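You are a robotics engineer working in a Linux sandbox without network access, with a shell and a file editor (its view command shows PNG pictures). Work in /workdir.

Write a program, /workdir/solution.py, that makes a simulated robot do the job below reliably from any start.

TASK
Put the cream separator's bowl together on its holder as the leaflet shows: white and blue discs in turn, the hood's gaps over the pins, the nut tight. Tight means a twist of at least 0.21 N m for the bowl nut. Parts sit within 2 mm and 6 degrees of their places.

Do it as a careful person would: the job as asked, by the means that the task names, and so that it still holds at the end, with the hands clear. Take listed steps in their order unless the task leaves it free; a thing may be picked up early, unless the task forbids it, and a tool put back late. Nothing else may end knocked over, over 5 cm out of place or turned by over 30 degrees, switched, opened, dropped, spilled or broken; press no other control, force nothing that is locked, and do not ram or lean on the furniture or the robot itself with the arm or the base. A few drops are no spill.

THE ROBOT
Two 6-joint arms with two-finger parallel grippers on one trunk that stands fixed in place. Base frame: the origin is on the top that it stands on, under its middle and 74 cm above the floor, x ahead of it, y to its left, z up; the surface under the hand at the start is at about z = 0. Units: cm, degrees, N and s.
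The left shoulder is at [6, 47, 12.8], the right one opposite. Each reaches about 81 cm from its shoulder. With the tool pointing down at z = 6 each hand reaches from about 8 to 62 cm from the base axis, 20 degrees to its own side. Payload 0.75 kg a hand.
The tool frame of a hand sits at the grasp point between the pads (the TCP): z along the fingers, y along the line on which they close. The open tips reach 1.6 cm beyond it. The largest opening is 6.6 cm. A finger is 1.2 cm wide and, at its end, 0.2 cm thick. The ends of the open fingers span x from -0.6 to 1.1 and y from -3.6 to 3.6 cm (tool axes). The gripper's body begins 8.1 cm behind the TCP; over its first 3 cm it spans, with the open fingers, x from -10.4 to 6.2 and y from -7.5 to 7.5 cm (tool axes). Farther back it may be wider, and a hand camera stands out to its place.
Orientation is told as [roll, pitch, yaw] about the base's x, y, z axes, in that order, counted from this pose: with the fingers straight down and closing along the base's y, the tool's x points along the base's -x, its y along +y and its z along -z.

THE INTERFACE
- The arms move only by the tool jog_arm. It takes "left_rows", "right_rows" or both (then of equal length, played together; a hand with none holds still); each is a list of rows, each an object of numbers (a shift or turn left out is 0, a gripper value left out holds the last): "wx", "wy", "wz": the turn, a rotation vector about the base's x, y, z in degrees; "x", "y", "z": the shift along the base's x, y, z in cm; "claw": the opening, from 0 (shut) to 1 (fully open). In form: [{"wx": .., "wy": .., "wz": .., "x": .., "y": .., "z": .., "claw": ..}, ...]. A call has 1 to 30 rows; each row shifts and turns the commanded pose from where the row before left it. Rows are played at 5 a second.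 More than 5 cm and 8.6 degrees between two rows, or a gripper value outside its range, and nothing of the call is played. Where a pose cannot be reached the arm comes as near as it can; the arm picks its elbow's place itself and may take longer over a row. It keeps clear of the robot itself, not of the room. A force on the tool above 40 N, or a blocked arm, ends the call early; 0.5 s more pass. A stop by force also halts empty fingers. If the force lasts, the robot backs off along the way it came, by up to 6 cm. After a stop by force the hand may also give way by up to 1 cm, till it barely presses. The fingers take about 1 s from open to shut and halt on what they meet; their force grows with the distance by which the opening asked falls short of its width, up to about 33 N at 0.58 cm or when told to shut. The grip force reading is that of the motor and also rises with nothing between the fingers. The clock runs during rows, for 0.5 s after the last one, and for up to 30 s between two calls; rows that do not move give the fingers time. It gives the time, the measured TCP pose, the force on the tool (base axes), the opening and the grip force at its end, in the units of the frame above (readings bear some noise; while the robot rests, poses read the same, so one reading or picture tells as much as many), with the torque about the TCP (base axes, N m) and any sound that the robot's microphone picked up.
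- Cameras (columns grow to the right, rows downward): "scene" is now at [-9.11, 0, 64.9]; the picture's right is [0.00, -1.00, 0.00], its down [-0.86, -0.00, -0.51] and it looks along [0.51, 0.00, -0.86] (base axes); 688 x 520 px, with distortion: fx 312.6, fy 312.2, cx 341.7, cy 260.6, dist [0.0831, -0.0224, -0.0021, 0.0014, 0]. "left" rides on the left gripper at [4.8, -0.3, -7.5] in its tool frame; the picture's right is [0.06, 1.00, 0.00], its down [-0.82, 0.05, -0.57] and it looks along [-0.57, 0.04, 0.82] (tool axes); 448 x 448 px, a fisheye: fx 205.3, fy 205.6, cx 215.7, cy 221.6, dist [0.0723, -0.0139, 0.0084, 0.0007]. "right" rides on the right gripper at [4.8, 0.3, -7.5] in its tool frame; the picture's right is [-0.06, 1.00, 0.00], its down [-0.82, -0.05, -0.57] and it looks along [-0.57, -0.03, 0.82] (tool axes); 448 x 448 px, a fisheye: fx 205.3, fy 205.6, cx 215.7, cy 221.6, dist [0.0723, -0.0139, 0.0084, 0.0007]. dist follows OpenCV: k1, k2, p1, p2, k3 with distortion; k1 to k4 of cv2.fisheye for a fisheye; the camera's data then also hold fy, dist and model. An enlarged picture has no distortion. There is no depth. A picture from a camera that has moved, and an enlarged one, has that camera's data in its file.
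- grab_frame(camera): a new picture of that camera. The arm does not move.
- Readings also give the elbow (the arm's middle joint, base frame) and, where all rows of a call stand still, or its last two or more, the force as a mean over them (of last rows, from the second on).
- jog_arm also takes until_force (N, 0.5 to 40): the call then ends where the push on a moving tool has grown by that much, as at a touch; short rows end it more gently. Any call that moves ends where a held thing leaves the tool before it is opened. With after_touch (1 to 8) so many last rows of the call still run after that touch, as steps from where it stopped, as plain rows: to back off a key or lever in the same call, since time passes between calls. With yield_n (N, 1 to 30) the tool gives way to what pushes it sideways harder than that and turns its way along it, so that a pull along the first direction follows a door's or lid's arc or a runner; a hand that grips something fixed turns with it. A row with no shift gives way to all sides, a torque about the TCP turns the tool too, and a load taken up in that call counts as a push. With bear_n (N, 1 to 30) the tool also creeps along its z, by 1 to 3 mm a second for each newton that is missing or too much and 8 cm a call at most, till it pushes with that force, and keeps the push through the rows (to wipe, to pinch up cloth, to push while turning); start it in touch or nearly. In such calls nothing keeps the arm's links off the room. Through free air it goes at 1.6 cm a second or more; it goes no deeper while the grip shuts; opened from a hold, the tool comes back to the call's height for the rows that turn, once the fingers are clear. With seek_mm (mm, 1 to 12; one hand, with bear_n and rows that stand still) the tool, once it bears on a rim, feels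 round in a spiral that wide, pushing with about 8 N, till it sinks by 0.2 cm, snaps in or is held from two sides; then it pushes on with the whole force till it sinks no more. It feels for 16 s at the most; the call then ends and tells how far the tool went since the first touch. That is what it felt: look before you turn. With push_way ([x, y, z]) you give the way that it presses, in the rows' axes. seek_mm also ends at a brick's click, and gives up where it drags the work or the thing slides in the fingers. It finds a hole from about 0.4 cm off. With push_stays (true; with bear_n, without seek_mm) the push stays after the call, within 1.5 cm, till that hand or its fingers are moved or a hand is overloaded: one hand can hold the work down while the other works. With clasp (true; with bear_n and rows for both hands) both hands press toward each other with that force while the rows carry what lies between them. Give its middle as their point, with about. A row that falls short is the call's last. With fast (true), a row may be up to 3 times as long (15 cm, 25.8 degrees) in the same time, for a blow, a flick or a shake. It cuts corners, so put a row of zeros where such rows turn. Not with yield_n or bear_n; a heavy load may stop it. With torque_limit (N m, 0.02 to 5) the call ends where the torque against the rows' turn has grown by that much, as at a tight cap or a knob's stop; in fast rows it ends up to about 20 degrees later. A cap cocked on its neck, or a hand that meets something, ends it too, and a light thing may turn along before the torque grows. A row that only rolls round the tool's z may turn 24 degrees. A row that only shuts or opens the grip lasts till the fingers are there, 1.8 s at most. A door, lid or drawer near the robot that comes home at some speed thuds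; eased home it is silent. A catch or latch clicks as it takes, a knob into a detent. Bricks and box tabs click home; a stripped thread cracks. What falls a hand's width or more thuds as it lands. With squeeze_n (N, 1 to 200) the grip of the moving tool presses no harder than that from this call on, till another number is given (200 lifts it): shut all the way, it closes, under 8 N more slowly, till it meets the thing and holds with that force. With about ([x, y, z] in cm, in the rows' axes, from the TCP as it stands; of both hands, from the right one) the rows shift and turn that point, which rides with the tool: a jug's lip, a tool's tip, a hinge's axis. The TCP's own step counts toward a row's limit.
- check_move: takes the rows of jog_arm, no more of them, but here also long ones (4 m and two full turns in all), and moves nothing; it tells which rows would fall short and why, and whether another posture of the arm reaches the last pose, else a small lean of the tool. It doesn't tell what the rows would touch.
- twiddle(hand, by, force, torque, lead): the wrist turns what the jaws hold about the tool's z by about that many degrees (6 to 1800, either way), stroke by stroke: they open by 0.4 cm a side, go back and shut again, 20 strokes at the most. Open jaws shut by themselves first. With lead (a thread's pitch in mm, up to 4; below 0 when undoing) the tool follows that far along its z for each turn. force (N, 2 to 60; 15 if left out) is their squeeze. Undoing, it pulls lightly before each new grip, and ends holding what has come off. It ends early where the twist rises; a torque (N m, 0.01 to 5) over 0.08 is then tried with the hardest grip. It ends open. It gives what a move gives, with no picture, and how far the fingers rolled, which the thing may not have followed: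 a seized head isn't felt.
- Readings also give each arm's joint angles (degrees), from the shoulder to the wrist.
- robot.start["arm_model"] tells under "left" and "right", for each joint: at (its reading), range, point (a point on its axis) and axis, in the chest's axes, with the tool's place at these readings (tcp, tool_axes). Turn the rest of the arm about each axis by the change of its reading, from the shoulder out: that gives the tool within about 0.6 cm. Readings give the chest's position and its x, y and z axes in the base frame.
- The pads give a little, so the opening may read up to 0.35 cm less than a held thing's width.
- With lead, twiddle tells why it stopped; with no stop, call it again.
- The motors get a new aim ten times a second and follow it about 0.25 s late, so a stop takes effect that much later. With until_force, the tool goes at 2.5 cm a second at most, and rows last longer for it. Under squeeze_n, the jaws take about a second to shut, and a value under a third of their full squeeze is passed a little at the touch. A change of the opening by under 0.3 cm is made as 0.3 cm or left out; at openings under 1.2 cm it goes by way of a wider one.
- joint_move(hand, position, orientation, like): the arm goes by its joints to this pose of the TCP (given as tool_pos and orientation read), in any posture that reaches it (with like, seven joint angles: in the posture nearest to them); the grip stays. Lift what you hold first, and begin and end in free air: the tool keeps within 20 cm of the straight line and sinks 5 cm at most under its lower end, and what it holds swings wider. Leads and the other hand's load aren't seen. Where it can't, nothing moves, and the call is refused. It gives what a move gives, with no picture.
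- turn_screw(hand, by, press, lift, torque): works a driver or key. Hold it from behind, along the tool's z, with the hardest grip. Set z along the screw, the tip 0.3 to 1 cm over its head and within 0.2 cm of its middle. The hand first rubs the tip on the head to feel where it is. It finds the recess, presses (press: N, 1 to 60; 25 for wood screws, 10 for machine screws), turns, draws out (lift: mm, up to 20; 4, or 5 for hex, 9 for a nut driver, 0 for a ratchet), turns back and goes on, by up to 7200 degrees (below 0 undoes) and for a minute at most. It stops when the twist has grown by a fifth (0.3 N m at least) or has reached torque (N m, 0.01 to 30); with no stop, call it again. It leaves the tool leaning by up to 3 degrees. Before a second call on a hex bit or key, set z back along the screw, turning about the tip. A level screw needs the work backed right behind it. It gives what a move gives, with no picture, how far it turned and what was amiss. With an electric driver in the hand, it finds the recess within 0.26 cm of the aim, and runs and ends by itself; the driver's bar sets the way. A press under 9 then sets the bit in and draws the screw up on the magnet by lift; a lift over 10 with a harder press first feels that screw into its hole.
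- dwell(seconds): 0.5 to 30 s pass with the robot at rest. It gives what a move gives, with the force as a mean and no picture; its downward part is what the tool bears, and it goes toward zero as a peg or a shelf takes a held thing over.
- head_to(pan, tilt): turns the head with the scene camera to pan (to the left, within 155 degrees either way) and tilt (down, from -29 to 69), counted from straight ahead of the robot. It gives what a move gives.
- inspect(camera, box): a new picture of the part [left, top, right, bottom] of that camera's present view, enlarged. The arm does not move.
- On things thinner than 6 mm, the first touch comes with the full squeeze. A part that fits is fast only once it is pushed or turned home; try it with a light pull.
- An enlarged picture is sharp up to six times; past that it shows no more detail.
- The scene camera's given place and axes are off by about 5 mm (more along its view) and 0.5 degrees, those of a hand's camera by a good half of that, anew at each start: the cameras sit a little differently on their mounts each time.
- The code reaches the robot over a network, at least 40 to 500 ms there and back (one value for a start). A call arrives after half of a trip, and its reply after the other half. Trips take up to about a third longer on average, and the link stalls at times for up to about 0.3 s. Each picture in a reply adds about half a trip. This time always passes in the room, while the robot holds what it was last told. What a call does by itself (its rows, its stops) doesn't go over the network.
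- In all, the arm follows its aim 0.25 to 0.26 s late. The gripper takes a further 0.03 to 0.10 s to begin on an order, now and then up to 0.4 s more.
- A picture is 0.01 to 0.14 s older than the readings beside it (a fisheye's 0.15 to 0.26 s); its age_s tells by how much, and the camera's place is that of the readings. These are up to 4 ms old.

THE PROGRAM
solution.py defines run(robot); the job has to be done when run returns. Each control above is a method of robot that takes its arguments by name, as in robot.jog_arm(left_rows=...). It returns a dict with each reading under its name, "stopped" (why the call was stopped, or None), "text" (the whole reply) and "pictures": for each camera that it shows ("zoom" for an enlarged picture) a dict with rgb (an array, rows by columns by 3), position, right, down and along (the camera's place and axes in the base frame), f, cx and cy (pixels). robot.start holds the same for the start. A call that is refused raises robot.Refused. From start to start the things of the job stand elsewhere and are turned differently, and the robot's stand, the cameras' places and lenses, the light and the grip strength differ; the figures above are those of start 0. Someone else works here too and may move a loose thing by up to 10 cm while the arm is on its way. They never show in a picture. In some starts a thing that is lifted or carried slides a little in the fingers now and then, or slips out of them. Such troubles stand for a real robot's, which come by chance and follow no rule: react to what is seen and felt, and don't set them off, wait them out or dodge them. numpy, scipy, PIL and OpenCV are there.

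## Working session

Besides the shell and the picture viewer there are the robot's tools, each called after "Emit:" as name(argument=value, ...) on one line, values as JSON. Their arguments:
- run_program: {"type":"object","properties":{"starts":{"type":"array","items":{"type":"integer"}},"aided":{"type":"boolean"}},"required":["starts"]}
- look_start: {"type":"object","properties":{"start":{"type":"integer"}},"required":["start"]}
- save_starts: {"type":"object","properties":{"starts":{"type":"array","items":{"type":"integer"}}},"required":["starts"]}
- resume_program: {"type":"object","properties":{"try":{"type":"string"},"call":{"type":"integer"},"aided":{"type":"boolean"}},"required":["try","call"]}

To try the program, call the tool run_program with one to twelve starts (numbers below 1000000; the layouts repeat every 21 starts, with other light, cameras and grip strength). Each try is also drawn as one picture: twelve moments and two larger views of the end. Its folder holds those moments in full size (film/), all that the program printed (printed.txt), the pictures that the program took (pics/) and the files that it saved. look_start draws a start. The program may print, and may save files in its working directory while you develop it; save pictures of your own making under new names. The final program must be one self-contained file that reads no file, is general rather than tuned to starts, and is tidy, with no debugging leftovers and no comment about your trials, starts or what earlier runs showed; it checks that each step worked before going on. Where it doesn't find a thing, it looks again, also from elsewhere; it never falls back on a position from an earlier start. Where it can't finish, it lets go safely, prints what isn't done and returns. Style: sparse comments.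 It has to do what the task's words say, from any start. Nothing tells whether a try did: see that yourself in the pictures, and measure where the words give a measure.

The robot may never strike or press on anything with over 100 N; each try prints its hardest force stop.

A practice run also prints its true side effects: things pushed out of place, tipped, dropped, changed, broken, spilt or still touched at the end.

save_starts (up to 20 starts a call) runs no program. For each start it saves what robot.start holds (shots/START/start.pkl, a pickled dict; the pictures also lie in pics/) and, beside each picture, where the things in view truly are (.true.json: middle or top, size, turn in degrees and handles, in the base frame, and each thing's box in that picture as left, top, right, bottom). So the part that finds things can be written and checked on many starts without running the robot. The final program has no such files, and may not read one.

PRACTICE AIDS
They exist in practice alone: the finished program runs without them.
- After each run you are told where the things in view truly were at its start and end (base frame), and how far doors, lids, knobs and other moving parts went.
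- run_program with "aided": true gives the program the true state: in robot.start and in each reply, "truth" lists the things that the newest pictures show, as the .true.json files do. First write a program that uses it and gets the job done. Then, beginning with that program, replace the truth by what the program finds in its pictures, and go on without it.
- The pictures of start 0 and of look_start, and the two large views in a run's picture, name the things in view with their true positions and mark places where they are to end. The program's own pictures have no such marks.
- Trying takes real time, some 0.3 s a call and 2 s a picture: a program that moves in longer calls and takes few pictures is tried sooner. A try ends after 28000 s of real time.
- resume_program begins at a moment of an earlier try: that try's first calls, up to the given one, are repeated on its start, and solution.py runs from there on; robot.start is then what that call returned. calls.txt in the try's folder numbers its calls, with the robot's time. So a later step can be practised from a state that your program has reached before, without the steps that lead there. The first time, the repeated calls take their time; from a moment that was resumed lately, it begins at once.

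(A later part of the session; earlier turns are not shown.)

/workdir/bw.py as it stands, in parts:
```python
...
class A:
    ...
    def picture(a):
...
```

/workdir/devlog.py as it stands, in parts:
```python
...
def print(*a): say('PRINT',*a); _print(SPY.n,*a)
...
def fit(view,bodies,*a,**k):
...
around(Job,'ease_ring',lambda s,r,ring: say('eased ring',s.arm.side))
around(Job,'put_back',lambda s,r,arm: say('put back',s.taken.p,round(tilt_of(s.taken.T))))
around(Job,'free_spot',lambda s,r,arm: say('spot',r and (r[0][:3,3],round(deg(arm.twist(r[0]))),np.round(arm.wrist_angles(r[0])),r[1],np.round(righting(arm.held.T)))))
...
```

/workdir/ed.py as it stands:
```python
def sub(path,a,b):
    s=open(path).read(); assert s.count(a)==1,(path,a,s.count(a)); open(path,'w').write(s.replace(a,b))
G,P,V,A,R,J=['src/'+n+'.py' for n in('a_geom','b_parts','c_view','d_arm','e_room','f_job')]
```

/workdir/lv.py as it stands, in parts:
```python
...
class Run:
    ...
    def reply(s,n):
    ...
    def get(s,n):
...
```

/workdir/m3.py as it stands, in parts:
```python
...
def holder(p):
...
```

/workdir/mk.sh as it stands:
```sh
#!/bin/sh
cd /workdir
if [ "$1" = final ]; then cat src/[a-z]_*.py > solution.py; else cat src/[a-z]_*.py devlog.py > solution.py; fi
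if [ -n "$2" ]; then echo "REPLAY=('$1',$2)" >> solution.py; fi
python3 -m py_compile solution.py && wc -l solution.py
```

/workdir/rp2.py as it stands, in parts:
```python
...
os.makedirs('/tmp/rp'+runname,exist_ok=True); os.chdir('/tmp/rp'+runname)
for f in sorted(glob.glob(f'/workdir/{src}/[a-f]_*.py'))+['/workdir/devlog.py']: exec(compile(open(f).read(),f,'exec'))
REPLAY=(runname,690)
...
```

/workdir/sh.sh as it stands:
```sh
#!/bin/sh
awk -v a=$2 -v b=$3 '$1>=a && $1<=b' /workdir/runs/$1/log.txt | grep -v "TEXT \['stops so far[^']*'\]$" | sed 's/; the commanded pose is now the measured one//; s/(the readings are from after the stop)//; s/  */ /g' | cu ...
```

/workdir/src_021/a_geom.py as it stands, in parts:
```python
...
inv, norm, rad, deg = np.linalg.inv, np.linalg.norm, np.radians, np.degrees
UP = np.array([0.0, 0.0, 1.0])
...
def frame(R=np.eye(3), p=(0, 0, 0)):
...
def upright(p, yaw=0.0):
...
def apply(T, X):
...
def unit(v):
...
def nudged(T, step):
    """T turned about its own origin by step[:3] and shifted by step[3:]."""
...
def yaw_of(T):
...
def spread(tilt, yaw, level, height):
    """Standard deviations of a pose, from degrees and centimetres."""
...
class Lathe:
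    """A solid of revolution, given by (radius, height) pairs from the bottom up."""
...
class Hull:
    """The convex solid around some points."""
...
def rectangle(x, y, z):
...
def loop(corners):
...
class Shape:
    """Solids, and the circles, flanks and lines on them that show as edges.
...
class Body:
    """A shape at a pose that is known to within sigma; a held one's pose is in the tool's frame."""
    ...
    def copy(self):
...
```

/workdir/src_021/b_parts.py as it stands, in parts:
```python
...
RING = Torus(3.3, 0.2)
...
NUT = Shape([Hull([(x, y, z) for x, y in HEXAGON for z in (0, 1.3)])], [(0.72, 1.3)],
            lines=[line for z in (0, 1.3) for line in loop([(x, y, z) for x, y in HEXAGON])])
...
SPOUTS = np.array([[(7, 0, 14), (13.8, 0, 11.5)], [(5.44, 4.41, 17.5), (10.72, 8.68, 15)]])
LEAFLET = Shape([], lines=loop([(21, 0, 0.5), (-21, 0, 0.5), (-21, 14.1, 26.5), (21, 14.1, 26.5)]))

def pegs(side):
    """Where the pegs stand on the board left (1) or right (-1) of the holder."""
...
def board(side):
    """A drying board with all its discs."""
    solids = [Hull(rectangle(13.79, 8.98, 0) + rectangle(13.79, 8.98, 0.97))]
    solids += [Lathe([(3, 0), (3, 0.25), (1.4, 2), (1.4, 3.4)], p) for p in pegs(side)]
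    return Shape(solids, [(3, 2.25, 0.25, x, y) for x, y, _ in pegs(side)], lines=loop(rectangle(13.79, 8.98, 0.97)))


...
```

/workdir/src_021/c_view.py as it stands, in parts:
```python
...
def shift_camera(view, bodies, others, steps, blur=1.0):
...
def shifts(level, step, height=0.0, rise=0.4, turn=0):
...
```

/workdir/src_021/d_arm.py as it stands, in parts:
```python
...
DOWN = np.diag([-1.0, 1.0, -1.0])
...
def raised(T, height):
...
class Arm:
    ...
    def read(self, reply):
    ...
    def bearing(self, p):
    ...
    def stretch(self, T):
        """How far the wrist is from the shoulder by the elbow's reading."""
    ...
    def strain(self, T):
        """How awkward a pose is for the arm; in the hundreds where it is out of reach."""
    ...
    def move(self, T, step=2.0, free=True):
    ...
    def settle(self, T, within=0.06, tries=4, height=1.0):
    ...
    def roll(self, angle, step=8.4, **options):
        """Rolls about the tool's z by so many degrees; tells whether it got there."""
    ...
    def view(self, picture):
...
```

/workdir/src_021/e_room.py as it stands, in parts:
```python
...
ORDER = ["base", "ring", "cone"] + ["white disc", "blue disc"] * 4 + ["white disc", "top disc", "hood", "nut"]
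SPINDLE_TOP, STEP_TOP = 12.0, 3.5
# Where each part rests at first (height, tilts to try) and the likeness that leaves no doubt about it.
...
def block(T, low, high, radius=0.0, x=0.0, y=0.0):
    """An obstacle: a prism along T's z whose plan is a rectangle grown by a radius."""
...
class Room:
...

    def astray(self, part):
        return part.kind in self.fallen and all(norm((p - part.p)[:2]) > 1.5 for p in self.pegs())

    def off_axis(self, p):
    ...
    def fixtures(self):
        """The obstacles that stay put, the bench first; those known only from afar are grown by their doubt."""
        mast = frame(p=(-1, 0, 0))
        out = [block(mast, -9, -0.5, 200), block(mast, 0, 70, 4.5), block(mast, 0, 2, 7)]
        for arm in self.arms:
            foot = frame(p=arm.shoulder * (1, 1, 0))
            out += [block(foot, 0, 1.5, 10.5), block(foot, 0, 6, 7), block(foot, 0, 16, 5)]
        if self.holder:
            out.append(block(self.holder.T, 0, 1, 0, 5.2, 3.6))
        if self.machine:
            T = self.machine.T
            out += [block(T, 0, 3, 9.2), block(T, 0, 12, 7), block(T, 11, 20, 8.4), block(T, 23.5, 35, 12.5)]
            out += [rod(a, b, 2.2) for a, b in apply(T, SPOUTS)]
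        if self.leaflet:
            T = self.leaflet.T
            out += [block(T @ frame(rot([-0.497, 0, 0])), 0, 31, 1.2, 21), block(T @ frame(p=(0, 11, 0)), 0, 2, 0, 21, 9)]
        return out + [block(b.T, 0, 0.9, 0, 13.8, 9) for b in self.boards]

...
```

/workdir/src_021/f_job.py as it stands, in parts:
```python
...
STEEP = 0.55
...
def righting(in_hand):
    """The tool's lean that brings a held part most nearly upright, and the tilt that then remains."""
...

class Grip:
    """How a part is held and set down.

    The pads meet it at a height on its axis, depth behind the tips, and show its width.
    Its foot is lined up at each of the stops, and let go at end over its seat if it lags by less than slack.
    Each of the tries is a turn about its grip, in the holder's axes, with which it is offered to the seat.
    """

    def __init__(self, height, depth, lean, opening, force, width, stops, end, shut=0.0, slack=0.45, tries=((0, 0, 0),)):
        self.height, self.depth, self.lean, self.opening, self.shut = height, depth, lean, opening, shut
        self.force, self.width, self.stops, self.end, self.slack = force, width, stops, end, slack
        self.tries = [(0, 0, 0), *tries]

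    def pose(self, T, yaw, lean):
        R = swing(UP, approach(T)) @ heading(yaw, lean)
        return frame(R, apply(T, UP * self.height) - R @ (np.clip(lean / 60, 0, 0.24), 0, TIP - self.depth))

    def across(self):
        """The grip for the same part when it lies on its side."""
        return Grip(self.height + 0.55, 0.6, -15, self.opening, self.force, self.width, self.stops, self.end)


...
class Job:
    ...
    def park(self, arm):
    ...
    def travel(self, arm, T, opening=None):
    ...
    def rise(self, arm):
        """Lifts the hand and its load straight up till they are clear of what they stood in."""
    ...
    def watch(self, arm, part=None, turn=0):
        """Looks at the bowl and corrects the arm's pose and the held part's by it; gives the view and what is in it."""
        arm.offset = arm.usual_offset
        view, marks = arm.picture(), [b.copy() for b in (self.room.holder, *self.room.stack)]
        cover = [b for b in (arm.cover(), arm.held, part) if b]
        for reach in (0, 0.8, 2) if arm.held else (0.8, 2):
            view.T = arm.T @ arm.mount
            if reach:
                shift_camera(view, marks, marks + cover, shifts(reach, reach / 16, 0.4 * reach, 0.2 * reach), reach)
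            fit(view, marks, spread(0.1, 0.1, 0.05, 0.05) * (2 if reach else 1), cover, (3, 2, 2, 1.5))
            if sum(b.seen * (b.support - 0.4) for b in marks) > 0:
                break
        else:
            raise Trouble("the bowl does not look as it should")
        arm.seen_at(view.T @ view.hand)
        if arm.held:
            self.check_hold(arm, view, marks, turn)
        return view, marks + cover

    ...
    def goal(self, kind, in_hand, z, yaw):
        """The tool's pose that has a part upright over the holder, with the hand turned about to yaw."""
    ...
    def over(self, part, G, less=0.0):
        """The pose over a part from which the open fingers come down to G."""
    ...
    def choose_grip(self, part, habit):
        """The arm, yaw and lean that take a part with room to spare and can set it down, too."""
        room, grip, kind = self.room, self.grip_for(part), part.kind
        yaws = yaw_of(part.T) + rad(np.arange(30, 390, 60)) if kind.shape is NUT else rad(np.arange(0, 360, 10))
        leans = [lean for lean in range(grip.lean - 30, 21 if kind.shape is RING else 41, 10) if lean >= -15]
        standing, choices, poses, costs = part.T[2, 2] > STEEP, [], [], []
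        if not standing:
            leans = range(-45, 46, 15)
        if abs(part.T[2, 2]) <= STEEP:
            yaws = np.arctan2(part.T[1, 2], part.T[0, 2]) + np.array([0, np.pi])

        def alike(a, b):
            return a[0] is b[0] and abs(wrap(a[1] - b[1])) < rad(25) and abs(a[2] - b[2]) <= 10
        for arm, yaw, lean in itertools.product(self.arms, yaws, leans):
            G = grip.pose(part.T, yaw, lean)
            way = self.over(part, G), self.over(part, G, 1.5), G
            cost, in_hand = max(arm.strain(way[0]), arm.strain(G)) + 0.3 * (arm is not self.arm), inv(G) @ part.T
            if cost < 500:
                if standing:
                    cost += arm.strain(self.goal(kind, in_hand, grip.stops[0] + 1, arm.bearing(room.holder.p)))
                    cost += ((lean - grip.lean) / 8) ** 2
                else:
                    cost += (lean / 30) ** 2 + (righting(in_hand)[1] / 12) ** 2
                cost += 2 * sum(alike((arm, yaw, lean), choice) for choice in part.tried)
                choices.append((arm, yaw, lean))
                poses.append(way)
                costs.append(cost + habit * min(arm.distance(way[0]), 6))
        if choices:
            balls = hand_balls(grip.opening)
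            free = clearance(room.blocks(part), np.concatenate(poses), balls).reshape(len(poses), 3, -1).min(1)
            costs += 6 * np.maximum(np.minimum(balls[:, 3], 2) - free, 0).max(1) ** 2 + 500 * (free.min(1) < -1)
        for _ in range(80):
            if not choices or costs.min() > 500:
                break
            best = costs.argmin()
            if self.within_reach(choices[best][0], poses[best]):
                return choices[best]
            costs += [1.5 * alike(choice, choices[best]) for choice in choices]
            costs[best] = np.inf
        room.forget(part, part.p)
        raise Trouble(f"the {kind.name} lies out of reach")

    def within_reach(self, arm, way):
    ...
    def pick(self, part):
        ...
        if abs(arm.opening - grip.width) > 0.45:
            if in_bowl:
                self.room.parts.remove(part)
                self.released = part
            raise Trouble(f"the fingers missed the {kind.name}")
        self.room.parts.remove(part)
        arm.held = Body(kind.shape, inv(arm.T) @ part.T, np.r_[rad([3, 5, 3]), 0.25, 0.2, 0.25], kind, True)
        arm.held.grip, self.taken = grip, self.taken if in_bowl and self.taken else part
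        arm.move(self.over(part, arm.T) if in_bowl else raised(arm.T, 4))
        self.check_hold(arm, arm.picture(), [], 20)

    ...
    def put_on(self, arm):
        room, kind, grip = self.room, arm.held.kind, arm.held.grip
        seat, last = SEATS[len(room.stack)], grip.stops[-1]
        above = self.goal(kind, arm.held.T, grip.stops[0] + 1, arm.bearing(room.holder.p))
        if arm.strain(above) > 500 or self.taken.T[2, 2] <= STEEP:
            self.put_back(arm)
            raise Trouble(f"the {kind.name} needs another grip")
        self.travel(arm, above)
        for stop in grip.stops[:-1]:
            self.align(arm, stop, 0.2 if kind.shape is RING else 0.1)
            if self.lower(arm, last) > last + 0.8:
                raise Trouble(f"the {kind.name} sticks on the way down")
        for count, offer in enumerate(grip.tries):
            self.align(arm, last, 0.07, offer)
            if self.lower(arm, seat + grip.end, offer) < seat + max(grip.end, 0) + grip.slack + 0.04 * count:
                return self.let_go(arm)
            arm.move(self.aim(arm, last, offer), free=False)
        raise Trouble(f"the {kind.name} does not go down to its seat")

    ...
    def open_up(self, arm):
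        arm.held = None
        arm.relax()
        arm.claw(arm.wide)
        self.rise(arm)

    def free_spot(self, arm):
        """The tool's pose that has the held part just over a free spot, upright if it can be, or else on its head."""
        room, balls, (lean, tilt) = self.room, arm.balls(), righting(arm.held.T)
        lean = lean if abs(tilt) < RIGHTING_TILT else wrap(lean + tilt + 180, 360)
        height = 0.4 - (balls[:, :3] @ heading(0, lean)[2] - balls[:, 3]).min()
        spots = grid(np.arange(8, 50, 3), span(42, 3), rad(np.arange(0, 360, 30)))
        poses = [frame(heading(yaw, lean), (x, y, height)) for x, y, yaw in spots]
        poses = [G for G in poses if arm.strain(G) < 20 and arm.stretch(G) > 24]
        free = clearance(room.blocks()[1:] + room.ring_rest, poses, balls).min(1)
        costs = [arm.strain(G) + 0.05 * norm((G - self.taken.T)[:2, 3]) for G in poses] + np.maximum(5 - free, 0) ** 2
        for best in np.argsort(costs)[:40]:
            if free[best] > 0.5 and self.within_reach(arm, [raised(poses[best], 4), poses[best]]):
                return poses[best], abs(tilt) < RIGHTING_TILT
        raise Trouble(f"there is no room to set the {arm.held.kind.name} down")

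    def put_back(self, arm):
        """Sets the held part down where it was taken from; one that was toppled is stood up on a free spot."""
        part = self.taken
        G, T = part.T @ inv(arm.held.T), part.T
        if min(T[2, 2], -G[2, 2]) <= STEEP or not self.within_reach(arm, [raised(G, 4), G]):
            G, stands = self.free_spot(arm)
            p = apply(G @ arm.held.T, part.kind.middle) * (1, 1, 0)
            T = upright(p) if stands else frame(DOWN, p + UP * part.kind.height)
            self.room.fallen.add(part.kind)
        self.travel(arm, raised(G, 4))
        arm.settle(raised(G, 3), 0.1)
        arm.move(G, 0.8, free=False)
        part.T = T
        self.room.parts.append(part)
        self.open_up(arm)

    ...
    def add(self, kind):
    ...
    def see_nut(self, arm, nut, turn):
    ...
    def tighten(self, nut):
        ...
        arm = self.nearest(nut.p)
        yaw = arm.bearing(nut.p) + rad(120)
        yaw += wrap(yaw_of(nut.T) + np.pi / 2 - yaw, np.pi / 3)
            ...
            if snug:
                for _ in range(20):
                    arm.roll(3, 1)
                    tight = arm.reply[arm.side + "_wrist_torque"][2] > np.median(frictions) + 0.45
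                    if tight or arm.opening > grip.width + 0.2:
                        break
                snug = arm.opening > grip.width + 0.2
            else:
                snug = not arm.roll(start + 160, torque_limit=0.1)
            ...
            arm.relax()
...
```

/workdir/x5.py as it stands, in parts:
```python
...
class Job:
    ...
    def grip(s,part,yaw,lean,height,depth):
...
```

```bash
cd /workdir && python3 - <<'E'
from ed import *
sub(P,'''LEAFLET = Shape(''','''PLANK = Shape([Hull(rectangle(13.79, 8.98, 0) + rectangle(13.79, 8.98, 0.97))], lines=loop(rectangle(13.79, 8.98, 0.97)))
LEAFLET = Shape(''')
sub(P,'''    solids = [Hull(rectangle(13.79, 8.98, 0) + rectangle(13.79, 8.98, 0.97))]
    solids += [Lathe([(3, 0), (3, 0.25), (1.4, 2), (1.4, 3.4)], p) for p in pegs(side)]
    return Shape(solids, [(3, 2.25, 0.25, x, y) for x, y, _ in pegs(side)], lines=loop(rectangle(13.79, 8.98, 0.97)))
''','''    discs = [Lathe([(3, 0), (3, 0.25), (1.4, 2), (1.4, 3.4)], p) for p in pegs(side)]
    return Shape(PLANK.solids + discs, [(3, 2.25, 0.25, x, y) for x, y, _ in pegs(side)], lines=PLANK.lines)
''')
sub(J,'''        view, marks = arm.picture(), [b.copy() for b in (self.room.holder, *self.room.stack)]
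        cover = [b for b in (arm.cover(), arm.held, part) if b]
        for reach in (0, 0.8, 2) if arm.held else (0.8, 2):
            view.T = arm.T @ arm.mount
            if reach:
                shift_camera(view, marks, marks + cover, shifts(reach, reach / 16, 0.4 * reach, 0.2 * reach), reach)
            fit(view, marks, spread(0.1, 0.1, 0.05, 0.05) * (2 if reach else 1), cover, (3, 2, 2, 1.5))
            if sum(b.seen * (b.support - 0.4) for b in marks) > 0:
                break
''','''        room, view, cover = self.room, arm.picture(), [b for b in (arm.cover(), arm.held, part) if b]
        for reach, needed in ((0.8, 0.52), (2, 0.4)):
            view.T, marks = arm.T @ arm.mount, [b.copy() for b in (room.holder, *room.stack)]
            planks = [Body(PLANK, b.T, spread(0, 1, 0.3, 0)) for b in room.boards]
            shift_camera(view, marks, marks + cover, shifts(reach, reach / 16, 0.4 * reach, 0.2 * reach), reach)
            fit(view, marks + planks, spread(0.4, 0.3, 0.15, 0.15), cover)
            if sum(b.seen * (b.support - needed) for b in marks) > 0:
                break
''')
# wider leans, regrasp
sub(J,'''        leans = [lean for lean in range(grip.lean - 30, 21 if kind.shape is RING else 41, 10) if lean >= -15]
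        standing, choices, poses, costs = part.T[2, 2] > STEEP, [], [], []
        if not standing:
            leans = range(-45, 46, 15)
''','''        leans = [lean for lean in range(grip.lean - 30, 21 if kind.shape is RING else 41, 10) if lean >= -15]
        standing, choices, poses, costs = part.T[2, 2] > STEEP, [], [], []
        if not standing:
            leans = range(-45, 46, 15)
        elif kind.shape not in (RING, NUT):
            leans += [-35, 52, 62]
''')
sub(J,'''                    cost += arm.strain(self.goal(kind, in_hand, grip.stops[0] + 1, arm.bearing(room.holder.p)))
                    cost += ((lean - grip.lean) / 8) ** 2
''','''                    goal = self.goal(kind, in_hand, grip.stops[0] + 1, arm.bearing(room.holder.p))
                    cost += ((lean - grip.lean) / 8) ** 2 + (min(arm.strain(goal), 80) if handy(in_hand) else 20)
''')
sub(J,'''class Grip:
''','''def handy(in_hand):
    """Whether a part that is held like this can be put in the bowl."""
    return -25 < righting(in_hand)[0] < 47


class Grip:
''')
sub(J,'''            best = costs.argmin()
            if self.within_reach''','''            best = costs.argmin()
            if choices[best][0] is not self.arm:
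                self.park(self.arm)
            if self.within_reach''')
sub(J,'''        arm.move(self.over(part, arm.T) if in_bowl else raised(arm.T, 4))
''','''        outward = (part.p - arm.shoulder) * (1, 1, 0)
        under_foot = kind.radius + FOOT_RADIUS + 1 - norm(outward)
        if under_foot > 0 and not self.room.on_peg(part):
            arm.move(nudged(arm.T, np.r_[0, 0, 0, (under_foot + 0.5) * unit(outward) + 0.2 * UP]), 0.5, free=False)
        arm.move(self.over(part, arm.T) if in_bowl else raised(arm.T, 4))
''')
sub(R,'''SPINDLE_TOP, STEP_TOP = 12.0, 3.5''','''SPINDLE_TOP, STEP_TOP, FOOT_RADIUS = 12.0, 3.5, 10.5''')
sub(R,'''block(foot, 0, 1.5, 10.5)''','''block(foot, 0, 1.5, FOOT_RADIUS)''')
sub(R,'''    def astray(self, part):
        return part.kind in self.fallen and all(norm((p - part.p)[:2]) > 1.5 for p in self.pegs())
''','''    def on_peg(self, part):
        return any(norm((p - part.p)[:2]) < 1.5 for p in self.pegs())

    def astray(self, part):
        return part.kind in self.fallen and not self.on_peg(part)
''')
sub(J,'''        if arm.strain(above) > 500 or self.taken.T[2, 2] <= STEEP:
            self.put_back(arm)
''','''        if arm.strain(above) > 500 or not handy(arm.held.T) or self.taken.T[2, 2] <= STEEP:
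            self.set_down(arm)
''')
sub(J,'''        poses = [G for G in poses if arm.strain(G) < 20 and arm.stretch(G) > 24]
''','''        poses = [G for G in poses if arm.strain(G) < 20 and 24 < norm((G[:3, 3] - arm.shoulder)[:2]) < 50]
''')
sub(J,'''0.05 * norm((G - self.taken.T)[:2, 3]) for G in poses]''','''0.05 * room.off_axis(G[:3, 3]) for G in poses]''')
sub(J,'''    def put_back(self, arm):
        """Sets the held part down where it was taken from; one that was toppled is stood up on a free spot."""
        part = self.taken
        G, T = part.T @ inv(arm.held.T), part.T
        if min(T[2, 2], -G[2, 2]) <= STEEP or not self.within_reach(arm, [raised(G, 4), G]):
            G, stands = self.free_spot(arm)
            p = apply(G @ arm.held.T, part.kind.middle) * (1, 1, 0)
            T = upright(p) if stands else frame(DOWN, p + UP * part.kind.height)
            self.room.fallen.add(part.kind)
        self.travel(arm, raised(G, 4))
        arm.settle(raised(G, 3), 0.1)
        arm.move(G, 0.8, free=False)
        part.T = T
        self.room.parts.append(part)
''','''    def set_down(self, arm):
        """Sets the held part down on a free spot, from where it can be taken with a better grip."""
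        part, (G, stands) = self.taken, self.free_spot(arm)
        self.travel(arm, raised(G, 4))
        arm.settle(raised(G, 3), 0.1)
        arm.move(G, 0.8, free=False)
        T = G @ arm.held.T
        p = apply(T, part.kind.middle) * (1, 1, 0)
        part.T = upright(p, yaw_of(T)) if stands else frame(DOWN, p + UP * part.kind.height)
        self.room.fallen.add(part.kind)
        self.room.parts.append(part)
''')
s=open(J).read().replace('self.put_back(','self.set_down('); open(J,'w').write(s)
s=open('devlog.py').read().replace("'put_back'","'set_down'"); open('devlog.py','w').write(s)
# nut
sub(J,'''                for _ in range(20):
                    arm.roll(3, 1)
                    tight = arm.reply[arm.side + "_wrist_torque"][2] > np.median(frictions) + 0.45
                    if tight or arm.opening > grip.width + 0.2:
                        break
                snug = arm.opening > grip.width + 0.2
''','''                twists = []
                while len(twists) < 20 and not tight and arm.opening < grip.width + 0.2:
                    arm.roll(3, 1)
                    twists.append(arm.reply[arm.side + "_wrist_torque"][2] - np.median(frictions))
                    tight = twists[-1] > 0.45 or sum(twist > 0.3 for twist in twists) > 3
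                snug = arm.opening > grip.width + 0.2
''')
sub(J,'''        self.rise(arm)
        self.see_nut(arm, nut, 10)
        if nut.p[2]''','''        self.rise(arm)
        if nut.p[2]''')
E
grep -n "self.taken" src/f_job.py
```

```text
69:        self.arm, self.taken, self.released = self.arms[0], None, None
344:        arm.held.grip, self.taken = grip, self.taken if in_bowl and self.taken else part
383:        if arm.strain(above) > 500 or not handy(arm.held.T) or self.taken.T[2, 2] <= STEEP:
425:        part, (G, stands) = self.taken, self.free_spot(arm)
```

```bash
cd /workdir && python3 - <<'E'
from ed import *
sub(J,'''arm.held.grip, self.taken = grip, self.taken if in_bowl and self.taken else part''','''arm.held.grip, self.taken = grip, part''')
sub(J,'''        poses = [G for G in poses if arm.strain(G) < 20 and 24 < norm((G[:3, 3] - arm.shoulder)[:2]) < 50]
''','''        poses = [G for G in poses if arm.strain(G) < 20 and arm.stretch(G) > 24 and 24 < norm(G[:3, 3] - arm.shoulder) < 52]
''')
E
export OMP_NUM_THREADS=1; for s in 11 10 16 9; do timeout 250 python3 fake.py $s 0 2>&1 | tail -9; done
```

```text
   base [13.73 35.14] left twist -138 lean 25 bend 66 roll 143 [  58.  -37.  155.    3.   64. -143.]
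   ring [ 18.66 -55.98] right twist -5 lean 0 bend 51 roll 4 [-36. -25. 156.   0.  49.   4.]
   cone [34.69 32.87] left twist 27 lean 30 bend 28 roll 70 [ 38.  -8. 142. -41.  27.  72.]
   hood [ 31.02 -58.81] right twist -25 lean 20 bend 43 roll 43 [-17. -19. 141. -16.  41.  43.]
   nut [ 40.28 -53.83] right twist 38 lean 30 bend 30 roll 92 [-25.   4. 136.  51.  30. -94.]
11 calls 270 rows 2603 cpu 23
   base [16.55 55.74] left twist 30 lean 5 bend 61 roll 36 [-35. -40. 156.  -3.  60.  36.]
   ring [ 38.93 -37.65] right twist 14 lean 10 bend 40 roll 19 [ 14.   5. 127.   5.  39. -19.]
   cone [36.04 43.1 ] left twist 18 lean 20 bend 32 roll 3 [ -1. -11. 142.  19.  30.  -4.]
   hood [ 45.54 -18.3 ] right twist 24 lean 30 bend 37 roll 46 [ 30.  15. 105.  24.  36. -47.]
   nut [ 14.32 -33.21] right twist 4 lean 10 bend 40 roll 5 [ 58. -30. 162.   1.  38.  -5.]
10 calls 262 rows 2382 cpu 22
   base [31.39 37.07] left twist -49 lean 25 bend 46 roll 86 [  5. -13. 142.  32.  45. -87.]
   ring [ 19.04 -55.75] right twist -6 lean 0 bend 50 roll 5 [-35. -23. 155.   1.  48.   5.]
   cone [38.49 10.56] left twist 18 lean 30 bend 30 roll 42 [ 54.  18. 108. -26.  29.  43.]
   hood [ 31.31 -46.48] right twist 11 lean 20 bend 48 roll 49 [-22. -22. 146.  33.  47. -50.]
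   nut [ 44.44 -35.15] right twist -16 lean 0 bend 56 roll 16 [ 17.  20. 105.   0.  55.  16.]
16 calls 271 rows 2558 cpu 22
   base [25.93 44.01] left twist 9 lean 25 bend 38 roll 23 [ 15. -39. 160. -11.  36.  23.]
   ring [ 29.85 -55.19] right twist -1 lean 0 bend 48 roll 0 [-19.  -4. 138.   1.  47.   0.]
   cone [43.16 13.92] left twist 12 lean 30 bend 28 roll 26 [ 44.  19. 106. -15.  27.  26.]
   hood [ 32.25 -11.96] right twist -33 lean 20 bend 47 roll 49 [ 59.  11. 108. -17.  47.  50.]
   nut [ 10.29 -60.12] right twist 14 lean 0 bend 49 roll 14 [-72. -27. 160.  -0.  47. -14.]
9 calls 264 rows 2479 cpu 23
```

```bash
cd /workdir && ./mk.sh && rm -rf src_022 && cp -r src src_022
```

```text
1938 solution.py
```

Emit:
run_program(starts=[74,95,73,94,79,100], aided=true)

```text
start 74: the program ran to its end; ended at 1027 s after 648 calls; force stops 0; side effects: none; picture: runs/022_start74/film.png
truly, at the start (base frame, cm): bowl base middle [12.3, 35.0, 5.2], turned -112.0 degrees; sealing ring middle [18.9, -56.5, 1.5], turned -105.0 degrees; distributor cone middle [35.0, 32.0, 2.9], turned -25.0 degrees; white disc middle [24.7, 1.7, 3.0], turned -99.0 degrees; blue disc middle [25.6, -41.7, 3.0], turned -77.0 degrees; white disc middle [33.8, 0.3, 3.0], turned -99.0 degrees; blue disc middle [26.1, 10.8, 3.0], turned -99.0 degrees; white disc middle [23.5, -32.7, 3.0], turned -77.0 degrees; blue disc middle [30.3, -21.7, 3.0], turned -77.0 degrees; white disc middle [21.4, -23.8, 3.0], turned -77.0 degrees; blue disc middle [27.5, 19.9, 3.0], turned -99.0 degrees; white disc middle [35.2, 9.4, 3.0], turned -99.0 degrees; red top disc middle [32.4, -30.6, 3.7], turned -77.0 degrees; bowl hood middle [31.6, -60.0, 3.6], turned -77.0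 degrees; bowl nut middle [40.5, -54.4, 0.7], turned 175.0 degrees; drying board middle [30.7, 10.1, 2.3], turned -99.0 degrees
truly, at the end (base frame, cm): bowl base middle [21.5, -10.0, 6.7], turned 87.0 degrees; sealing ring middle [21.6, -9.9, 3.4], turned -3.0 degrees; distributor cone middle [21.6, -10.0, 6.4], turned -104.0 degrees; white disc middle [21.6, -9.9, 4.6], turned -85.0 degrees; blue disc middle [21.6, -10.0, 5.6], turned -64.0 degrees; white disc middle [21.6, -9.9, 6.6], turned -94.0 degrees; blue disc middle [21.6, -10.0, 6.3], turned -85.0 degrees; white disc middle [21.6, -10.0, 5.9], turned -56.0 degrees; blue disc middle [21.6, -9.9, 4.9], turned -2.0 degrees; white disc middle [21.6, -10.0, 5.2], turned -85.0 degrees; blue disc middle [21.6, -10.0, 7.0], turned -158.0 degrees; white disc middle [21.6, -10.0, 7.3], turned -147.0 degrees; red top disc middle [21.6, -10.0, 8.4], turned -44.0 degrees; bowl hood middle [21.6, -9.9, 7.2], turned 88.0 degrees; bowl nut middle [21.5, -10.0, 11.4], turned -46.0 degrees; ring rest middle [18.8, -56.7, 0.7], turned -105.0 degrees
end: 648 calls 1027s cpu 86

start 95: the program ran to its end; ended at 1175 s after 565 calls; force stops 0; side effects: none; picture: runs/022_start95/film.png
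truly, at the start (base frame, cm): bowl base middle [12.3, 35.0, 5.2], turned -112.0 degrees; sealing ring middle [18.9, -56.5, 1.5], turned -105.0 degrees; distributor cone middle [35.0, 32.0, 2.9], turned -25.0 degrees; white disc middle [24.7, 1.7, 3.0], turned -99.0 degrees; blue disc middle [25.6, -41.7, 3.0], turned -77.0 degrees; white disc middle [33.8, 0.3, 3.0], turned -99.0 degrees; blue disc middle [26.1, 10.8, 3.0], turned -99.0 degrees; white disc middle [23.5, -32.7, 3.0], turned -77.0 degrees; blue disc middle [30.3, -21.7, 3.0], turned -77.0 degrees; white disc middle [21.4, -23.8, 3.0], turned -77.0 degrees; blue disc middle [27.5, 19.9, 3.0], turned -99.0 degrees; white disc middle [35.2, 9.4, 3.0], turned -99.0 degrees; red top disc middle [32.4, -30.6, 3.7], turned -77.0 degrees; bowl hood middle [31.6, -60.0, 3.6], turned -77.0 degrees; bowl nut middle [40.5, -54.4, 0.7], turned 175.0 degrees; drying board middle [30.7, 10.1, 2.3], turned -99.0 degrees
truly, at the end (base frame, cm): bowl base middle [21.5, -10.0, 6.7], turned 87.0 degrees; sealing ring middle [21.4, -10.0, 3.4], turned -12.0 degrees; distributor cone middle [21.6, -10.0, 6.4], turned -105.0 degrees; white disc middle [21.5, -10.0, 4.6], turned -84.0 degrees; blue disc middle [21.6, -9.9, 5.6], turned -55.0 degrees; white disc middle [21.6, -9.9, 6.6], turned -84.0 degrees; blue disc middle [21.6, -9.9, 6.3], turned -92.0 degrees; white disc middle [21.5, -9.9, 5.9], turned -62.0 degrees; blue disc middle [21.6, -10.0, 4.9], turned -2.0 degrees; white disc middle [21.6, -10.0, 5.2], turned -84.0 degrees; blue disc middle [21.5, -9.9, 7.0], turned -156.0 degrees; white disc middle [21.6, -9.9, 7.3], turned -148.0 degrees; red top disc middle [21.5, -9.9, 8.4], turned -41.0 degrees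; bowl hood middle [21.5, -9.9, 7.2], turned 88.0 degrees; bowl nut middle [21.5, -10.0, 11.4], turned -163.0 degrees; ring rest middle [18.7, -56.5, 0.7], turned -105.0 degrees
end: 565 calls 1175s cpu 79

start 73: the program ran to its end; ended at 1215 s after 630 calls; force stops 0; side effects: none; picture: runs/022_start73/film.png
truly, at the start (base frame, cm): bowl base middle [17.4, 55.6, 5.3], turned -113.0 degrees; sealing ring middle [39.1, -37.5, 1.5], turned -111.0 degrees; distributor cone middle [36.7, 43.5, 3.4], turned -144.0 degrees; white disc middle [28.4, 17.0, 3.0], turned -84.0 degrees; blue disc middle [25.8, -25.7, 3.0], turned -90.0 degrees; white disc middle [37.6, 18.0, 3.0], turned -84.0 degrees; blue disc middle [27.4, 26.1, 3.0], turned -84.0 degrees; white disc middle [25.8, -16.5, 3.0], turned -90.0 degrees; blue disc middle [34.9, -7.3, 3.0], turned -90.0 degrees; white disc middle [25.7, -7.3, 3.0], turned -90.0 degrees; blue disc middle [26.4, 35.3, 3.0], turned -84.0 degrees; white disc middle [36.5, 27.2, 3.0], turned -84.0 degrees; red top disc middle [35.0, -16.5, 3.7], turned -90.0 degrees; bowl hood middle [46.5, -18.5, 3.6], turned -61.0 degrees; bowl nut middle [14.8, -33.0, 0.7], turned 153.0 degrees; ring rest middle [39.1, -37.5, 0.7], turned -111.0 degrees
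truly, at the end (base frame, cm): bowl base middle [26.5, 5.0, 6.7], turned 87.0 degrees; bowl hood middle [26.6, 4.9, 7.2], turned -94.0 degrees; bowl nut middle [26.5, 5.0, 11.4], turned -105.0 degrees; bowl rest middle [26.5, 48.0, 1.0], turned -90.0 degrees; ring rest middle [38.9, -37.5, 0.7], turned -111.0 degrees; drying board middle [32.0, 26.7, 2.3], turned -84.0 degrees
end: 630 calls 1214s cpu 85

start 94: the program ran to its end; ended at 1161 s after 614 calls; force stops 0; side effects: none; picture: runs/022_start94/film.png
truly, at the start (base frame, cm): bowl base middle [17.4, 55.6, 5.3], turned -113.0 degrees; sealing ring middle [39.1, -37.5, 1.5], turned -111.0 degrees; distributor cone middle [36.7, 43.5, 3.4], turned -144.0 degrees; white disc middle [28.4, 17.0, 3.0], turned -84.0 degrees; blue disc middle [25.8, -25.7, 3.0], turned -90.0 degrees; white disc middle [37.6, 18.0, 3.0], turned -84.0 degrees; blue disc middle [27.4, 26.1, 3.0], turned -84.0 degrees; white disc middle [25.8, -16.5, 3.0], turned -90.0 degrees; blue disc middle [34.9, -7.3, 3.0], turned -90.0 degrees; white disc middle [25.7, -7.3, 3.0], turned -90.0 degrees; blue disc middle [26.4, 35.3, 3.0], turned -84.0 degrees; white disc middle [36.5, 27.2, 3.0], turned -84.0 degrees; red top disc middle [35.0, -16.5, 3.7], turned -90.0 degrees; bowl hood middle [46.5, -18.5, 3.6], turned -61.0 degrees; bowl nut middle [14.8, -33.0, 0.7], turned 153.0 degrees; drying board middle [32.0, 26.6, 2.3], turned -84.0 degrees
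truly, at the end (base frame, cm): bowl base middle [26.5, 5.0, 6.7], turned 87.0 degrees; bowl hood middle [26.5, 4.9, 7.2], turned -93.0 degrees; bowl nut middle [26.5, 5.0, 11.4], turned -104.0 degrees; bowl rest middle [26.5, 48.0, 1.0], turned -90.0 degrees; ring rest middle [39.0, -37.4, 0.7], turned -111.0 degrees; drying board middle [32.0, 26.7, 2.3], turned -84.0 degrees
end: 614 calls 1161s cpu 83

start 79: the program ran to its end; ended at 1185 s after 667 calls; force stops 0; side effects: none; picture: runs/022_start79/film.png
truly, at the start (base frame, cm): bowl base middle [31.2, 36.3, 5.3], turned -116.0 degrees; sealing ring middle [19.0, -56.5, 1.5], turned -68.0 degrees; distributor cone middle [38.2, 9.9, 2.9], turned -82.0 degrees; white disc middle [15.3, 3.0, 3.0], turned -96.0 degrees; blue disc middle [22.4, -42.2, 3.0], turned -93.0 degrees; white disc middle [24.5, 2.1, 3.0], turned -96.0 degrees; blue disc middle [16.3, 12.2, 3.0], turned -96.0 degrees; white disc middle [22.8, -33.0, 3.0], turned -93.0 degrees; blue disc middle [32.4, -24.3, 3.0], turned -93.0 degrees; white disc middle [23.2, -23.8, 3.0], turned -93.0 degrees; blue disc middle [17.2, 21.3, 3.0], turned -96.0 degrees; white disc middle [25.4, 11.2, 3.0], turned -96.0 degrees; red top disc middle [32.0, -33.5, 3.7], turned -93.0 degrees; bowl hood middle [31.5, -48.3, 4.5], turned -94.0 degrees; bowl nut middle [44.5, -35.8, 0.7], turned -89.0 degrees; drying board middle [20.8, 11.7, 2.3], turned -96.0 degrees
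truly, at the end (base frame, cm): bowl base middle [21.5, -10.0, 6.7], turned -93.0 degrees; sealing ring middle [21.6, -10.0, 3.4], turned 39.0 degrees; distributor cone middle [21.6, -10.1, 6.4], turned -91.0 degrees; white disc middle [21.6, -10.1, 6.6], turned -110.0 degrees; blue disc middle [21.6, -10.1, 5.6], turned -48.0 degrees; white disc middle [21.5, -10.1, 4.6], turned -68.0 degrees; blue disc middle [21.6, -10.1, 6.3], turned -96.0 degrees; white disc middle [21.5, -10.1, 5.9], turned -66.0 degrees; blue disc middle [21.6, -10.1, 4.9], turned -51.0 degrees; white disc middle [21.6, -10.1, 5.2], turned -88.0 degrees; blue disc middle [21.6, -10.1, 7.0], turned -146.0 degrees; red top disc middle [21.5, -10.0, 8.4], turned -56.0 degrees; bowl hood middle [21.6, -10.0, 7.2], turned -93.0 degrees; bowl nut middle [21.5, -10.0, 11.4], turned -41.0 degrees; ring rest middle [19.5, -56.4, 0.7], turned -68.0 degrees; drying board middle [27.4, -33.2, 2.3], turned -93.0 degrees
145 Setback: the right arm was stopped: stopped in row 11 (right hand): the held thing left the tool; the commanded pose is now the measured one
end: 667 calls 1184s cpu 88

start 100: the program ran to its end; ended at 1033 s after 633 calls; force stops 0; side effects: none; picture: runs/022_start100/film.png
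truly, at the start (base frame, cm): bowl base middle [31.2, 36.3, 5.3], turned -116.0 degrees; sealing ring middle [19.0, -56.5, 1.5], turned -68.0 degrees; distributor cone middle [38.2, 9.9, 2.9], turned -82.0 degrees; white disc middle [15.3, 3.0, 3.0], turned -96.0 degrees; blue disc middle [22.4, -42.2, 3.0], turned -93.0 degrees; white disc middle [24.5, 2.1, 3.0], turned -96.0 degrees; blue disc middle [16.3, 12.2, 3.0], turned -96.0 degrees; white disc middle [22.8, -33.0, 3.0], turned -93.0 degrees; blue disc middle [32.4, -24.3, 3.0], turned -93.0 degrees; white disc middle [23.2, -23.8, 3.0], turned -93.0 degrees; blue disc middle [17.2, 21.3, 3.0], turned -96.0 degrees; white disc middle [25.4, 11.2, 3.0], turned -96.0 degrees; red top disc middle [32.0, -33.5, 3.7], turned -93.0 degrees; bowl hood middle [31.5, -48.3, 4.5], turned -94.0 degrees; bowl nut middle [44.5, -35.8, 0.7], turned -89.0 degrees; drying board middle [20.8, 11.7, 2.3], turned -96.0 degrees
truly, at the end (base frame, cm): bowl base middle [21.5, -10.0, 6.7], turned -93.0 degrees; sealing ring middle [21.5, -10.1, 3.4], turned 37.0 degrees; distributor cone middle [21.6, -9.9, 6.4], turned -128.0 degrees; white disc middle [21.6, -9.9, 6.6], turned -111.0 degrees; blue disc middle [21.6, -9.9, 5.6], turned -47.0 degrees; white disc middle [21.5, -9.9, 4.6], turned -139.0 degrees; blue disc middle [21.5, -9.9, 6.3], turned -92.0 degrees; white disc middle [21.5, -9.9, 5.9], turned -67.0 degrees; blue disc middle [21.5, -9.9, 4.9], turned -67.0 degrees; white disc middle [21.5, -9.9, 5.2], turned -89.0 degrees; blue disc middle [21.6, -9.9, 7.0], turned -112.0 degrees; red top disc middle [21.5, -9.9, 8.4], turned -55.0 degrees; bowl hood middle [21.5, -10.0, 7.2], turned -95.0 degrees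; bowl nut middle [21.5, -10.0, 11.4], turned -98.0 degrees; ring rest middle [19.0, -56.5, 0.7], turned -68.0 degrees; drying board middle [27.4, -33.2, 2.3], turned -93.0 degrees
324 Setback: the blue disc lies out of reach
end: 633 calls 1033s cpu 88
```

```bash
cd /workdir; ./sh.sh 022_start74 20 110 200 | grep -v "CHECK" | grep -v "unreach" | head -24; echo; ./sh.sh 022_start73 20 50 200 | head -12; echo;  ./sh.sh 022_start94 20 50 200 | head -12; echo; ./sh.sh 022_start100 305 345 260 | head -40
```

```text
36 54s grip base left twist -22 lean -35
39 65s sight 2.5 base s0.90 L0.62 [15.17 34.36 -0.09] y68 t23.1 true [12.3, 35.0, 5.2] err [ 0.95 0.15 -0.42] y-112 t22
40 65s grip base left twist 174 lean 35
44 77s sight 2.5 base s0.63 L0.70 [14.97 34.59 -0.12] y68 t22.9 true [12.3, 35.0, 5.2] err [ 0.75 0.35 -0.44] y-112 t22
45 77s grip base left twist 174 lean 35
48 82s sight 0.8 base s0.68 L0.70 [14.73 34.74 -0.09] y68 t22.7 true [12.3, 35.0, 5.2] err [ 0.53 0.49 -0.4 ] y-112 t22
52 87s claw 0.0 1.26 33.3
56 91s picked 1.26 ('base s0.55 L0.66 [15.23 34.44 3.87] y69 t22.8 true [12.8, 34.7, 9.2] err [ 0.48 0.38 -0.44] y-111 t22', array([ 3.05, -0.01, 5.61]))
60 104s watch#59 seen 242 sup 0.81 jump 0.5 [ 0.05 -0.05 -0.02] | held base s0.69 L0.64 [21.86 -9.97 4.46] y-89 t1.1 true [21.8, -9.9, 9.8] err [ 0.12 -0.15 -0.04] y90 t1
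65 110s watch#65 seen 235 sup 0.80 jump 0.7 [ 0.04 -0.09 0.05] | held base s0.65 L0.61 [ 21.64 -10.18 3.34] y-89 t0.3 true [21.6, -10.0, 8.7] err [ 0.03 -0.16 -0.06] y90 t0
67 112s watch#67 seen 241 sup 0.77 jump 0.6 [ 0.16 -0.1 0.06] | held base s0.66 L0.64 [ 21.68 -10.16 1.45] y-88 t2.1 true [21.6, -10.1, 6.8] err [ 0.21 -0.2 -0.05] y92 t2
67 112s lowered to 1.00 (0, 0, 0): 1.45 [-1.1, -3.5, 5.8]
69 115s claw 3.5 3.53 0.1
71 117s watch#71 seen 236 sup 0.85 jump 0.5 [ 0.22 -0. -0.09]
72 117s seated True base s0.65 L0.65 [ 21.86 -10.18 1.24] y-88 t0.6 true [21.5, -10.0, 6.7] err [ 0.33 -0.14 -0.16] y92 t0 sup 0.6149253731343284
75 129s grip ring right twist -2 lean 0
77 133s sight 2.5 ring s0.85 L0.75 [ 19.52 -55.81 1.01] y-0 t2.8 true [18.9, -56.5, 1.5] err [ 0.61 0.69 -0.29] y-105 t0
78 133s grip ring right twist -7 lean 0
81 136s sight 0.8 ring s0.65 L0.73 [ 19.38 -55.79 1.09] y-0 t1.4 true [18.9, -56.5, 1.5] err [ 0.47 0.71 -0.21] y-105 t0
83 144s claw 6.0 5.53 0.0
85 146s picked 5.53 ('ring s0.62 L0.78 [ 19.44 -55.71 5.09] y0 t0.4 true [18.9, -56.4, 5.6] err [ 0.54 0.69 -0.31] y-106 t0', array([ 0.09, -0.05, 1.57]))
88 157s watch#88 seen 482 sup 0.81 jump 0.2 [ 0.02 -0.08 -0.04] | held ring s0.86 L0.88 [ 21.58 -10.05 13.39] y107 t1.5 true [21.5, -10.0, 13.6] err [ 0.08 -0.05 -0.01] y1 t0
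90 160s watch#90 seen 561 sup 0.76 jump 0.3 [0.03 0.01 0.03] | held ring s0.88 L0.90 [21.77 -9.85 4.78] y107 t0.7 true [21.6, -9.8, 4.9] err [ 0.16 -0.05 0.08] y1 t1
90 160s lowered to 4.90 0: 4.78 [0.1, 2.5, 2.6]

20 57s CHECK left hand would fall short: row 25, 26 (row 25: the arm would meet the robot's body; short by 1.1 cm and 0.0 degrees; no clear posture reaches the last pose from here; it does with the to
20 57s unreachable left 34 [56. 58.] [17.99 55.81 6.08]
21 57s grip base left twist 3 lean 5
25 70s sight 2.5 base s0.71 L0.68 [17.19 55.76 -0.38] y67 t0.3 true [17.4, 55.6, 5.3] err [-0.23 0.13 -0.38] y-113 t0
26 70s grip base left twist 22 lean 5
29 75s sight 2.5 base s0.74 L0.71 [17.17 55.72 -0.41] y67 t0.2 true [17.4, 55.6, 5.3] err [-0.25 0.11 -0.41] y-113 t0
30 75s CHECK left hand would fall short: row 6 (row 6: the arm would meet the robot's body; short by 0.3 cm and 0.0 degrees; no clear posture reaches the last pose from here; it does with the tool tur
30 75s unreachable left 22 [59. 26.] [17.13 55.67 6.09]
31 75s CHECK left hand would fall short: row 7, 8 (row 7: the arm would meet the robot's body; short by 0.7 cm and 0.0 degrees; no clear posture reaches the last pose from here; it does with the tool 
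31 75s unreachable left 32 [60. 38.] [17.13 55.67 6.09]
32 75s CHECK left hand would fall short: row 9, 10 (row 9: the arm would meet the robot's body; short by 1.8 cm and 0.0 degrees; no clear posture reaches the last pose from here)
32 75s unreachable left 42 [60. 49.] [17.14 55.66 6.09]

20 58s grip base left twist 23 lean 15
24 71s sight 2.5 base s0.71 L0.73 [17.33 56.35 -0.26] y67 t0.8 true [17.4, 55.6, 5.3] err [-0.09 0.68 -0.26] y-113 t0
25 71s grip base left twist 20 lean 5
29 80s sight 0.8 base s0.66 L0.73 [17.18 56.12 -0.29] y67 t0.8 true [17.4, 55.6, 5.3] err [-0.24 0.45 -0.29] y-113 t0
31 84s claw 0.0 1.27 24.9
35 88s picked 1.27 ('base s0.67 L0.74 [18.18 57.03 3.62] y67 t0.8 true [18.5, 56.4, 9.3] err [-0.29 0.56 -0.38] y-113 t1', array([0.48, 0.09, 6.52]))
39 101s watch#38 seen 146 sup 0.82 jump 0.3 [0.12 0.03 0.5 ] | held base s0.72 L0.68 [27.57 5.76 4.41] y-90 t1.4 true [26.8, 5.4, 9.6] err [0.76 0.23 0.11] y90 t1
44 108s watch#44 seen 146 sup 0.82 jump 0.1 [0.12 0.08 0.59] | held base s0.71 L0.68 [27.34 5.49 3.28] y-90 t0.1 true [26.6, 5.2, 8.4] err [0.74 0.28 0.18] y90 t1
49 115s watch#49 seen 146 sup 0.83 jump 0.3 [0.11 0.04 0.56] | held base s0.76 L0.68 [27.32 5.47 3.15] y-90 t0.4 true [26.5, 5.2, 8.3] err [0.8 0.24 0.15] y90 t1

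305 480s watch#305 seen 388 sup 0.83 jump 0.5 [-0.07 0.11 0.07] | held white disc s0.81 L0.77 [21.04 -9.48 13.63] y-12 t0.5 true [21.5, -10.0, 14.7] err [-0.47 0.52 -0.07] y-108 t0
310 486s watch#310 seen 383 sup 0.81 jump 0.4 [-0.06 0.13 0.06] | held white disc s0.81 L0.75 [21.16 -9.6 12.5 ] y-12 t0.3 true [21.6, -10.1, 13.5] err [-0.44 0.5 0. ] y-108 t1
312 489s watch#312 seen 451 sup 0.73 jump 0.7 [ 0.02 0.13 -0.01] | held white disc s0.56 L0.72 [21.19 -9.53 6.21] y-12 t6.4 true [21.6, -10.1, 7.3] err [-0.46 0.47 -0.09] y-108 t1
312 489s lowered to 6.24 (0, 0, 0): 6.21 [1.1, 0.6, 3.9]
314 492s claw 6.6 6.6 0.1
316 494s watch#316 seen 396 sup 0.84 jump 0.5 [-0.05 0.11 0.09]
316 494s seated True white disc s0.90 L0.90 [21.1 -9.7 5.77] y-12 t0.1 true [21.6, -10.1, 6.6] err [-0.5 0.4 0.17] y-108 t0 sup 0.9195402298850575
319 503s grip blue disc left twist 27 lean 30
321 509s sight 2.5 blue disc s0.44 L0.71 [15.87 25.06 -0.1 ] y0 t2.4 true [17.2, 21.3, 3.0] err [-1.35 3.72 -2.1 ] y-96 t0
322 509s grip blue disc left twist -34 lean 30
324 514s sight 2.5 blue disc s0.93 L0.92 [15.24 24.55 -1.19] y0 t3.0 true [17.2, 21.3, 3.0] err [-1.98 3.2 -3.19] y-96 t0
324 514s grip blue disc None
324 514s picked 6.6 None
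324 514s PRINT Setback: the blue disc lies out of reach
326 516s claw 6.6 6.6 0.1
337 527s survey 0 [21.08 -9.64 0. ] hood 0.68 [ 30.9 -46.6 1.5] t13 nut 0.88 [ 44.1 -35.3 0. ] t0 5
338 527s grip blue disc left twist 27 lean 30
340 535s sight 2.5 blue disc s0.62 L0.75 [15.77 25.09 -0.03] y-0 t5.0 true [17.2, 21.3, 3.0] err [-1.36 3.74 -2.03] y-96 t0
341 535s grip blue disc left twist -4 lean 20
343 539s sight 2.5 blue disc s0.96 L0.94 [15.7 24.4 -0.79] y-0 t0.6 true [17.2, 21.3, 3.0] err [-1.5 3.09 -2.79] y-96 t0
344 539s grip blue disc left twist 7 lean 20
```

```bash
cd /workdir && ./sh.sh 022_start79 125 160 200; python3 - <<'E'
from lv import *
R=Run('022_start73')
seen=set()
for n,l in R.calls.items():
    for t in l['r'].get('truth') or []:
        if 'rest' in t['name'] and t['name'] not in seen: seen.add(t['name']); print(n,t)
E
python3 lv.py 022_start73 3 1.3 24 29 34
```

```text
127 256s grip white disc right twist -40 lean 20
130 267s sight 2.5 white disc s0.85 L0.90 [24.15 2.7 2.3 ] y0 t0.7 true [24.5, 2.1, 3.0] err [-0.34 0.59 0.3 ] y-96 t0
131 267s grip white disc right twist -40 lean 20
134 272s sight 0.8 white disc s0.68 L0.80 [24.14 2.76 2.21] y0 t0.6 true [24.5, 2.1, 3.0] err [-0.36 0.66 0.21] y-96 t0
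136 276s claw 0.0 5.86 10.2
138 278s picked 5.86 ('white disc s0.77 L0.74 [24.21 2.91 6.16] y0 t0.5 true [24.5, 2.2, 7.0] err [-0.28 0.7 0.16] y-96 t1', array([ 0.23, -0.01, 1.29]))
140 283s watch#140 seen 521 sup 0.72 jump 0.5 [-0.12 0.08 -0.05] | held white disc s0.69 L0.59 [21.46 -9.36 13.46] y38 t1.1 true [21.7, -10.1, 14.4] err [-0.26 0.74 0.05] y-58 t1
144 288s watch#144 seen 519 sup 0.74 jump 0.4 [-0.07 0.09 -0.08] | held white disc s0.65 L0.66 [21.45 -9.44 12.46] y39 t0.8 true [21.7, -10.2, 13.4] err [-0.23 0.76 0.06] y-57 t2
145 292s TEXT ['stopped in row 11 (right hand): the held thing left the tool']
145 292s lowered to 4.20 (0, 0, 0): None [0.0, -1.3, -0.4]
145 292s PRINT Setback: the right arm was stopped: stopped in row 11 (right hand): the held thing left the tool
149 296s claw 6.6 6.58 0.1
151 299s watch#151 seen 450 sup 0.62 jump 0.5 [-0.01 0.01 -0.16]
151 299s seated True white disc s0.56 L0.56 [21.38 -9.41 3.59] y39 t0.6 true [21.3, -9.8, 8.1] err [ 0.08 0.38 -3.51] y-78 t33 sup 0.5294117647058824
152 299s grip blue disc right twist -1 lean 20
154 305s sight 2.5 blue disc s0.84 L0.86 [ 32.46 -23.63 1.98] y-0 t0.6 true [32.4, -24.3, 3.0] err [ 0.07 0.68 -0.02] y-93 t0
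155 305s grip blue disc right twist -1 lean 20
160 312s sight 0.8 blue disc s0.62 L0.70 [ 32.4 -23.5 2.03] y-0 t0.2 true [32.4, -24.3, 3.0] err [0. 0.8 0.03] y-93 t0
1 {'name': 'ring rest', 'centre': [39.1, -37.5, 0.7], 'size': [8.0, 4.4, 1.3], 'yaw': -111.0, 'tilt': 0, 'foot_top_z': [0.0, 1.3]}
2 {'name': 'bowl rest', 'centre': [26.5, 48.0, 1.0], 'size': [6.4, 5.2, 2.0], 'yaw': -90.0, 'tilt': 0, 'foot_top_z': [0.0, 2.0]}
```

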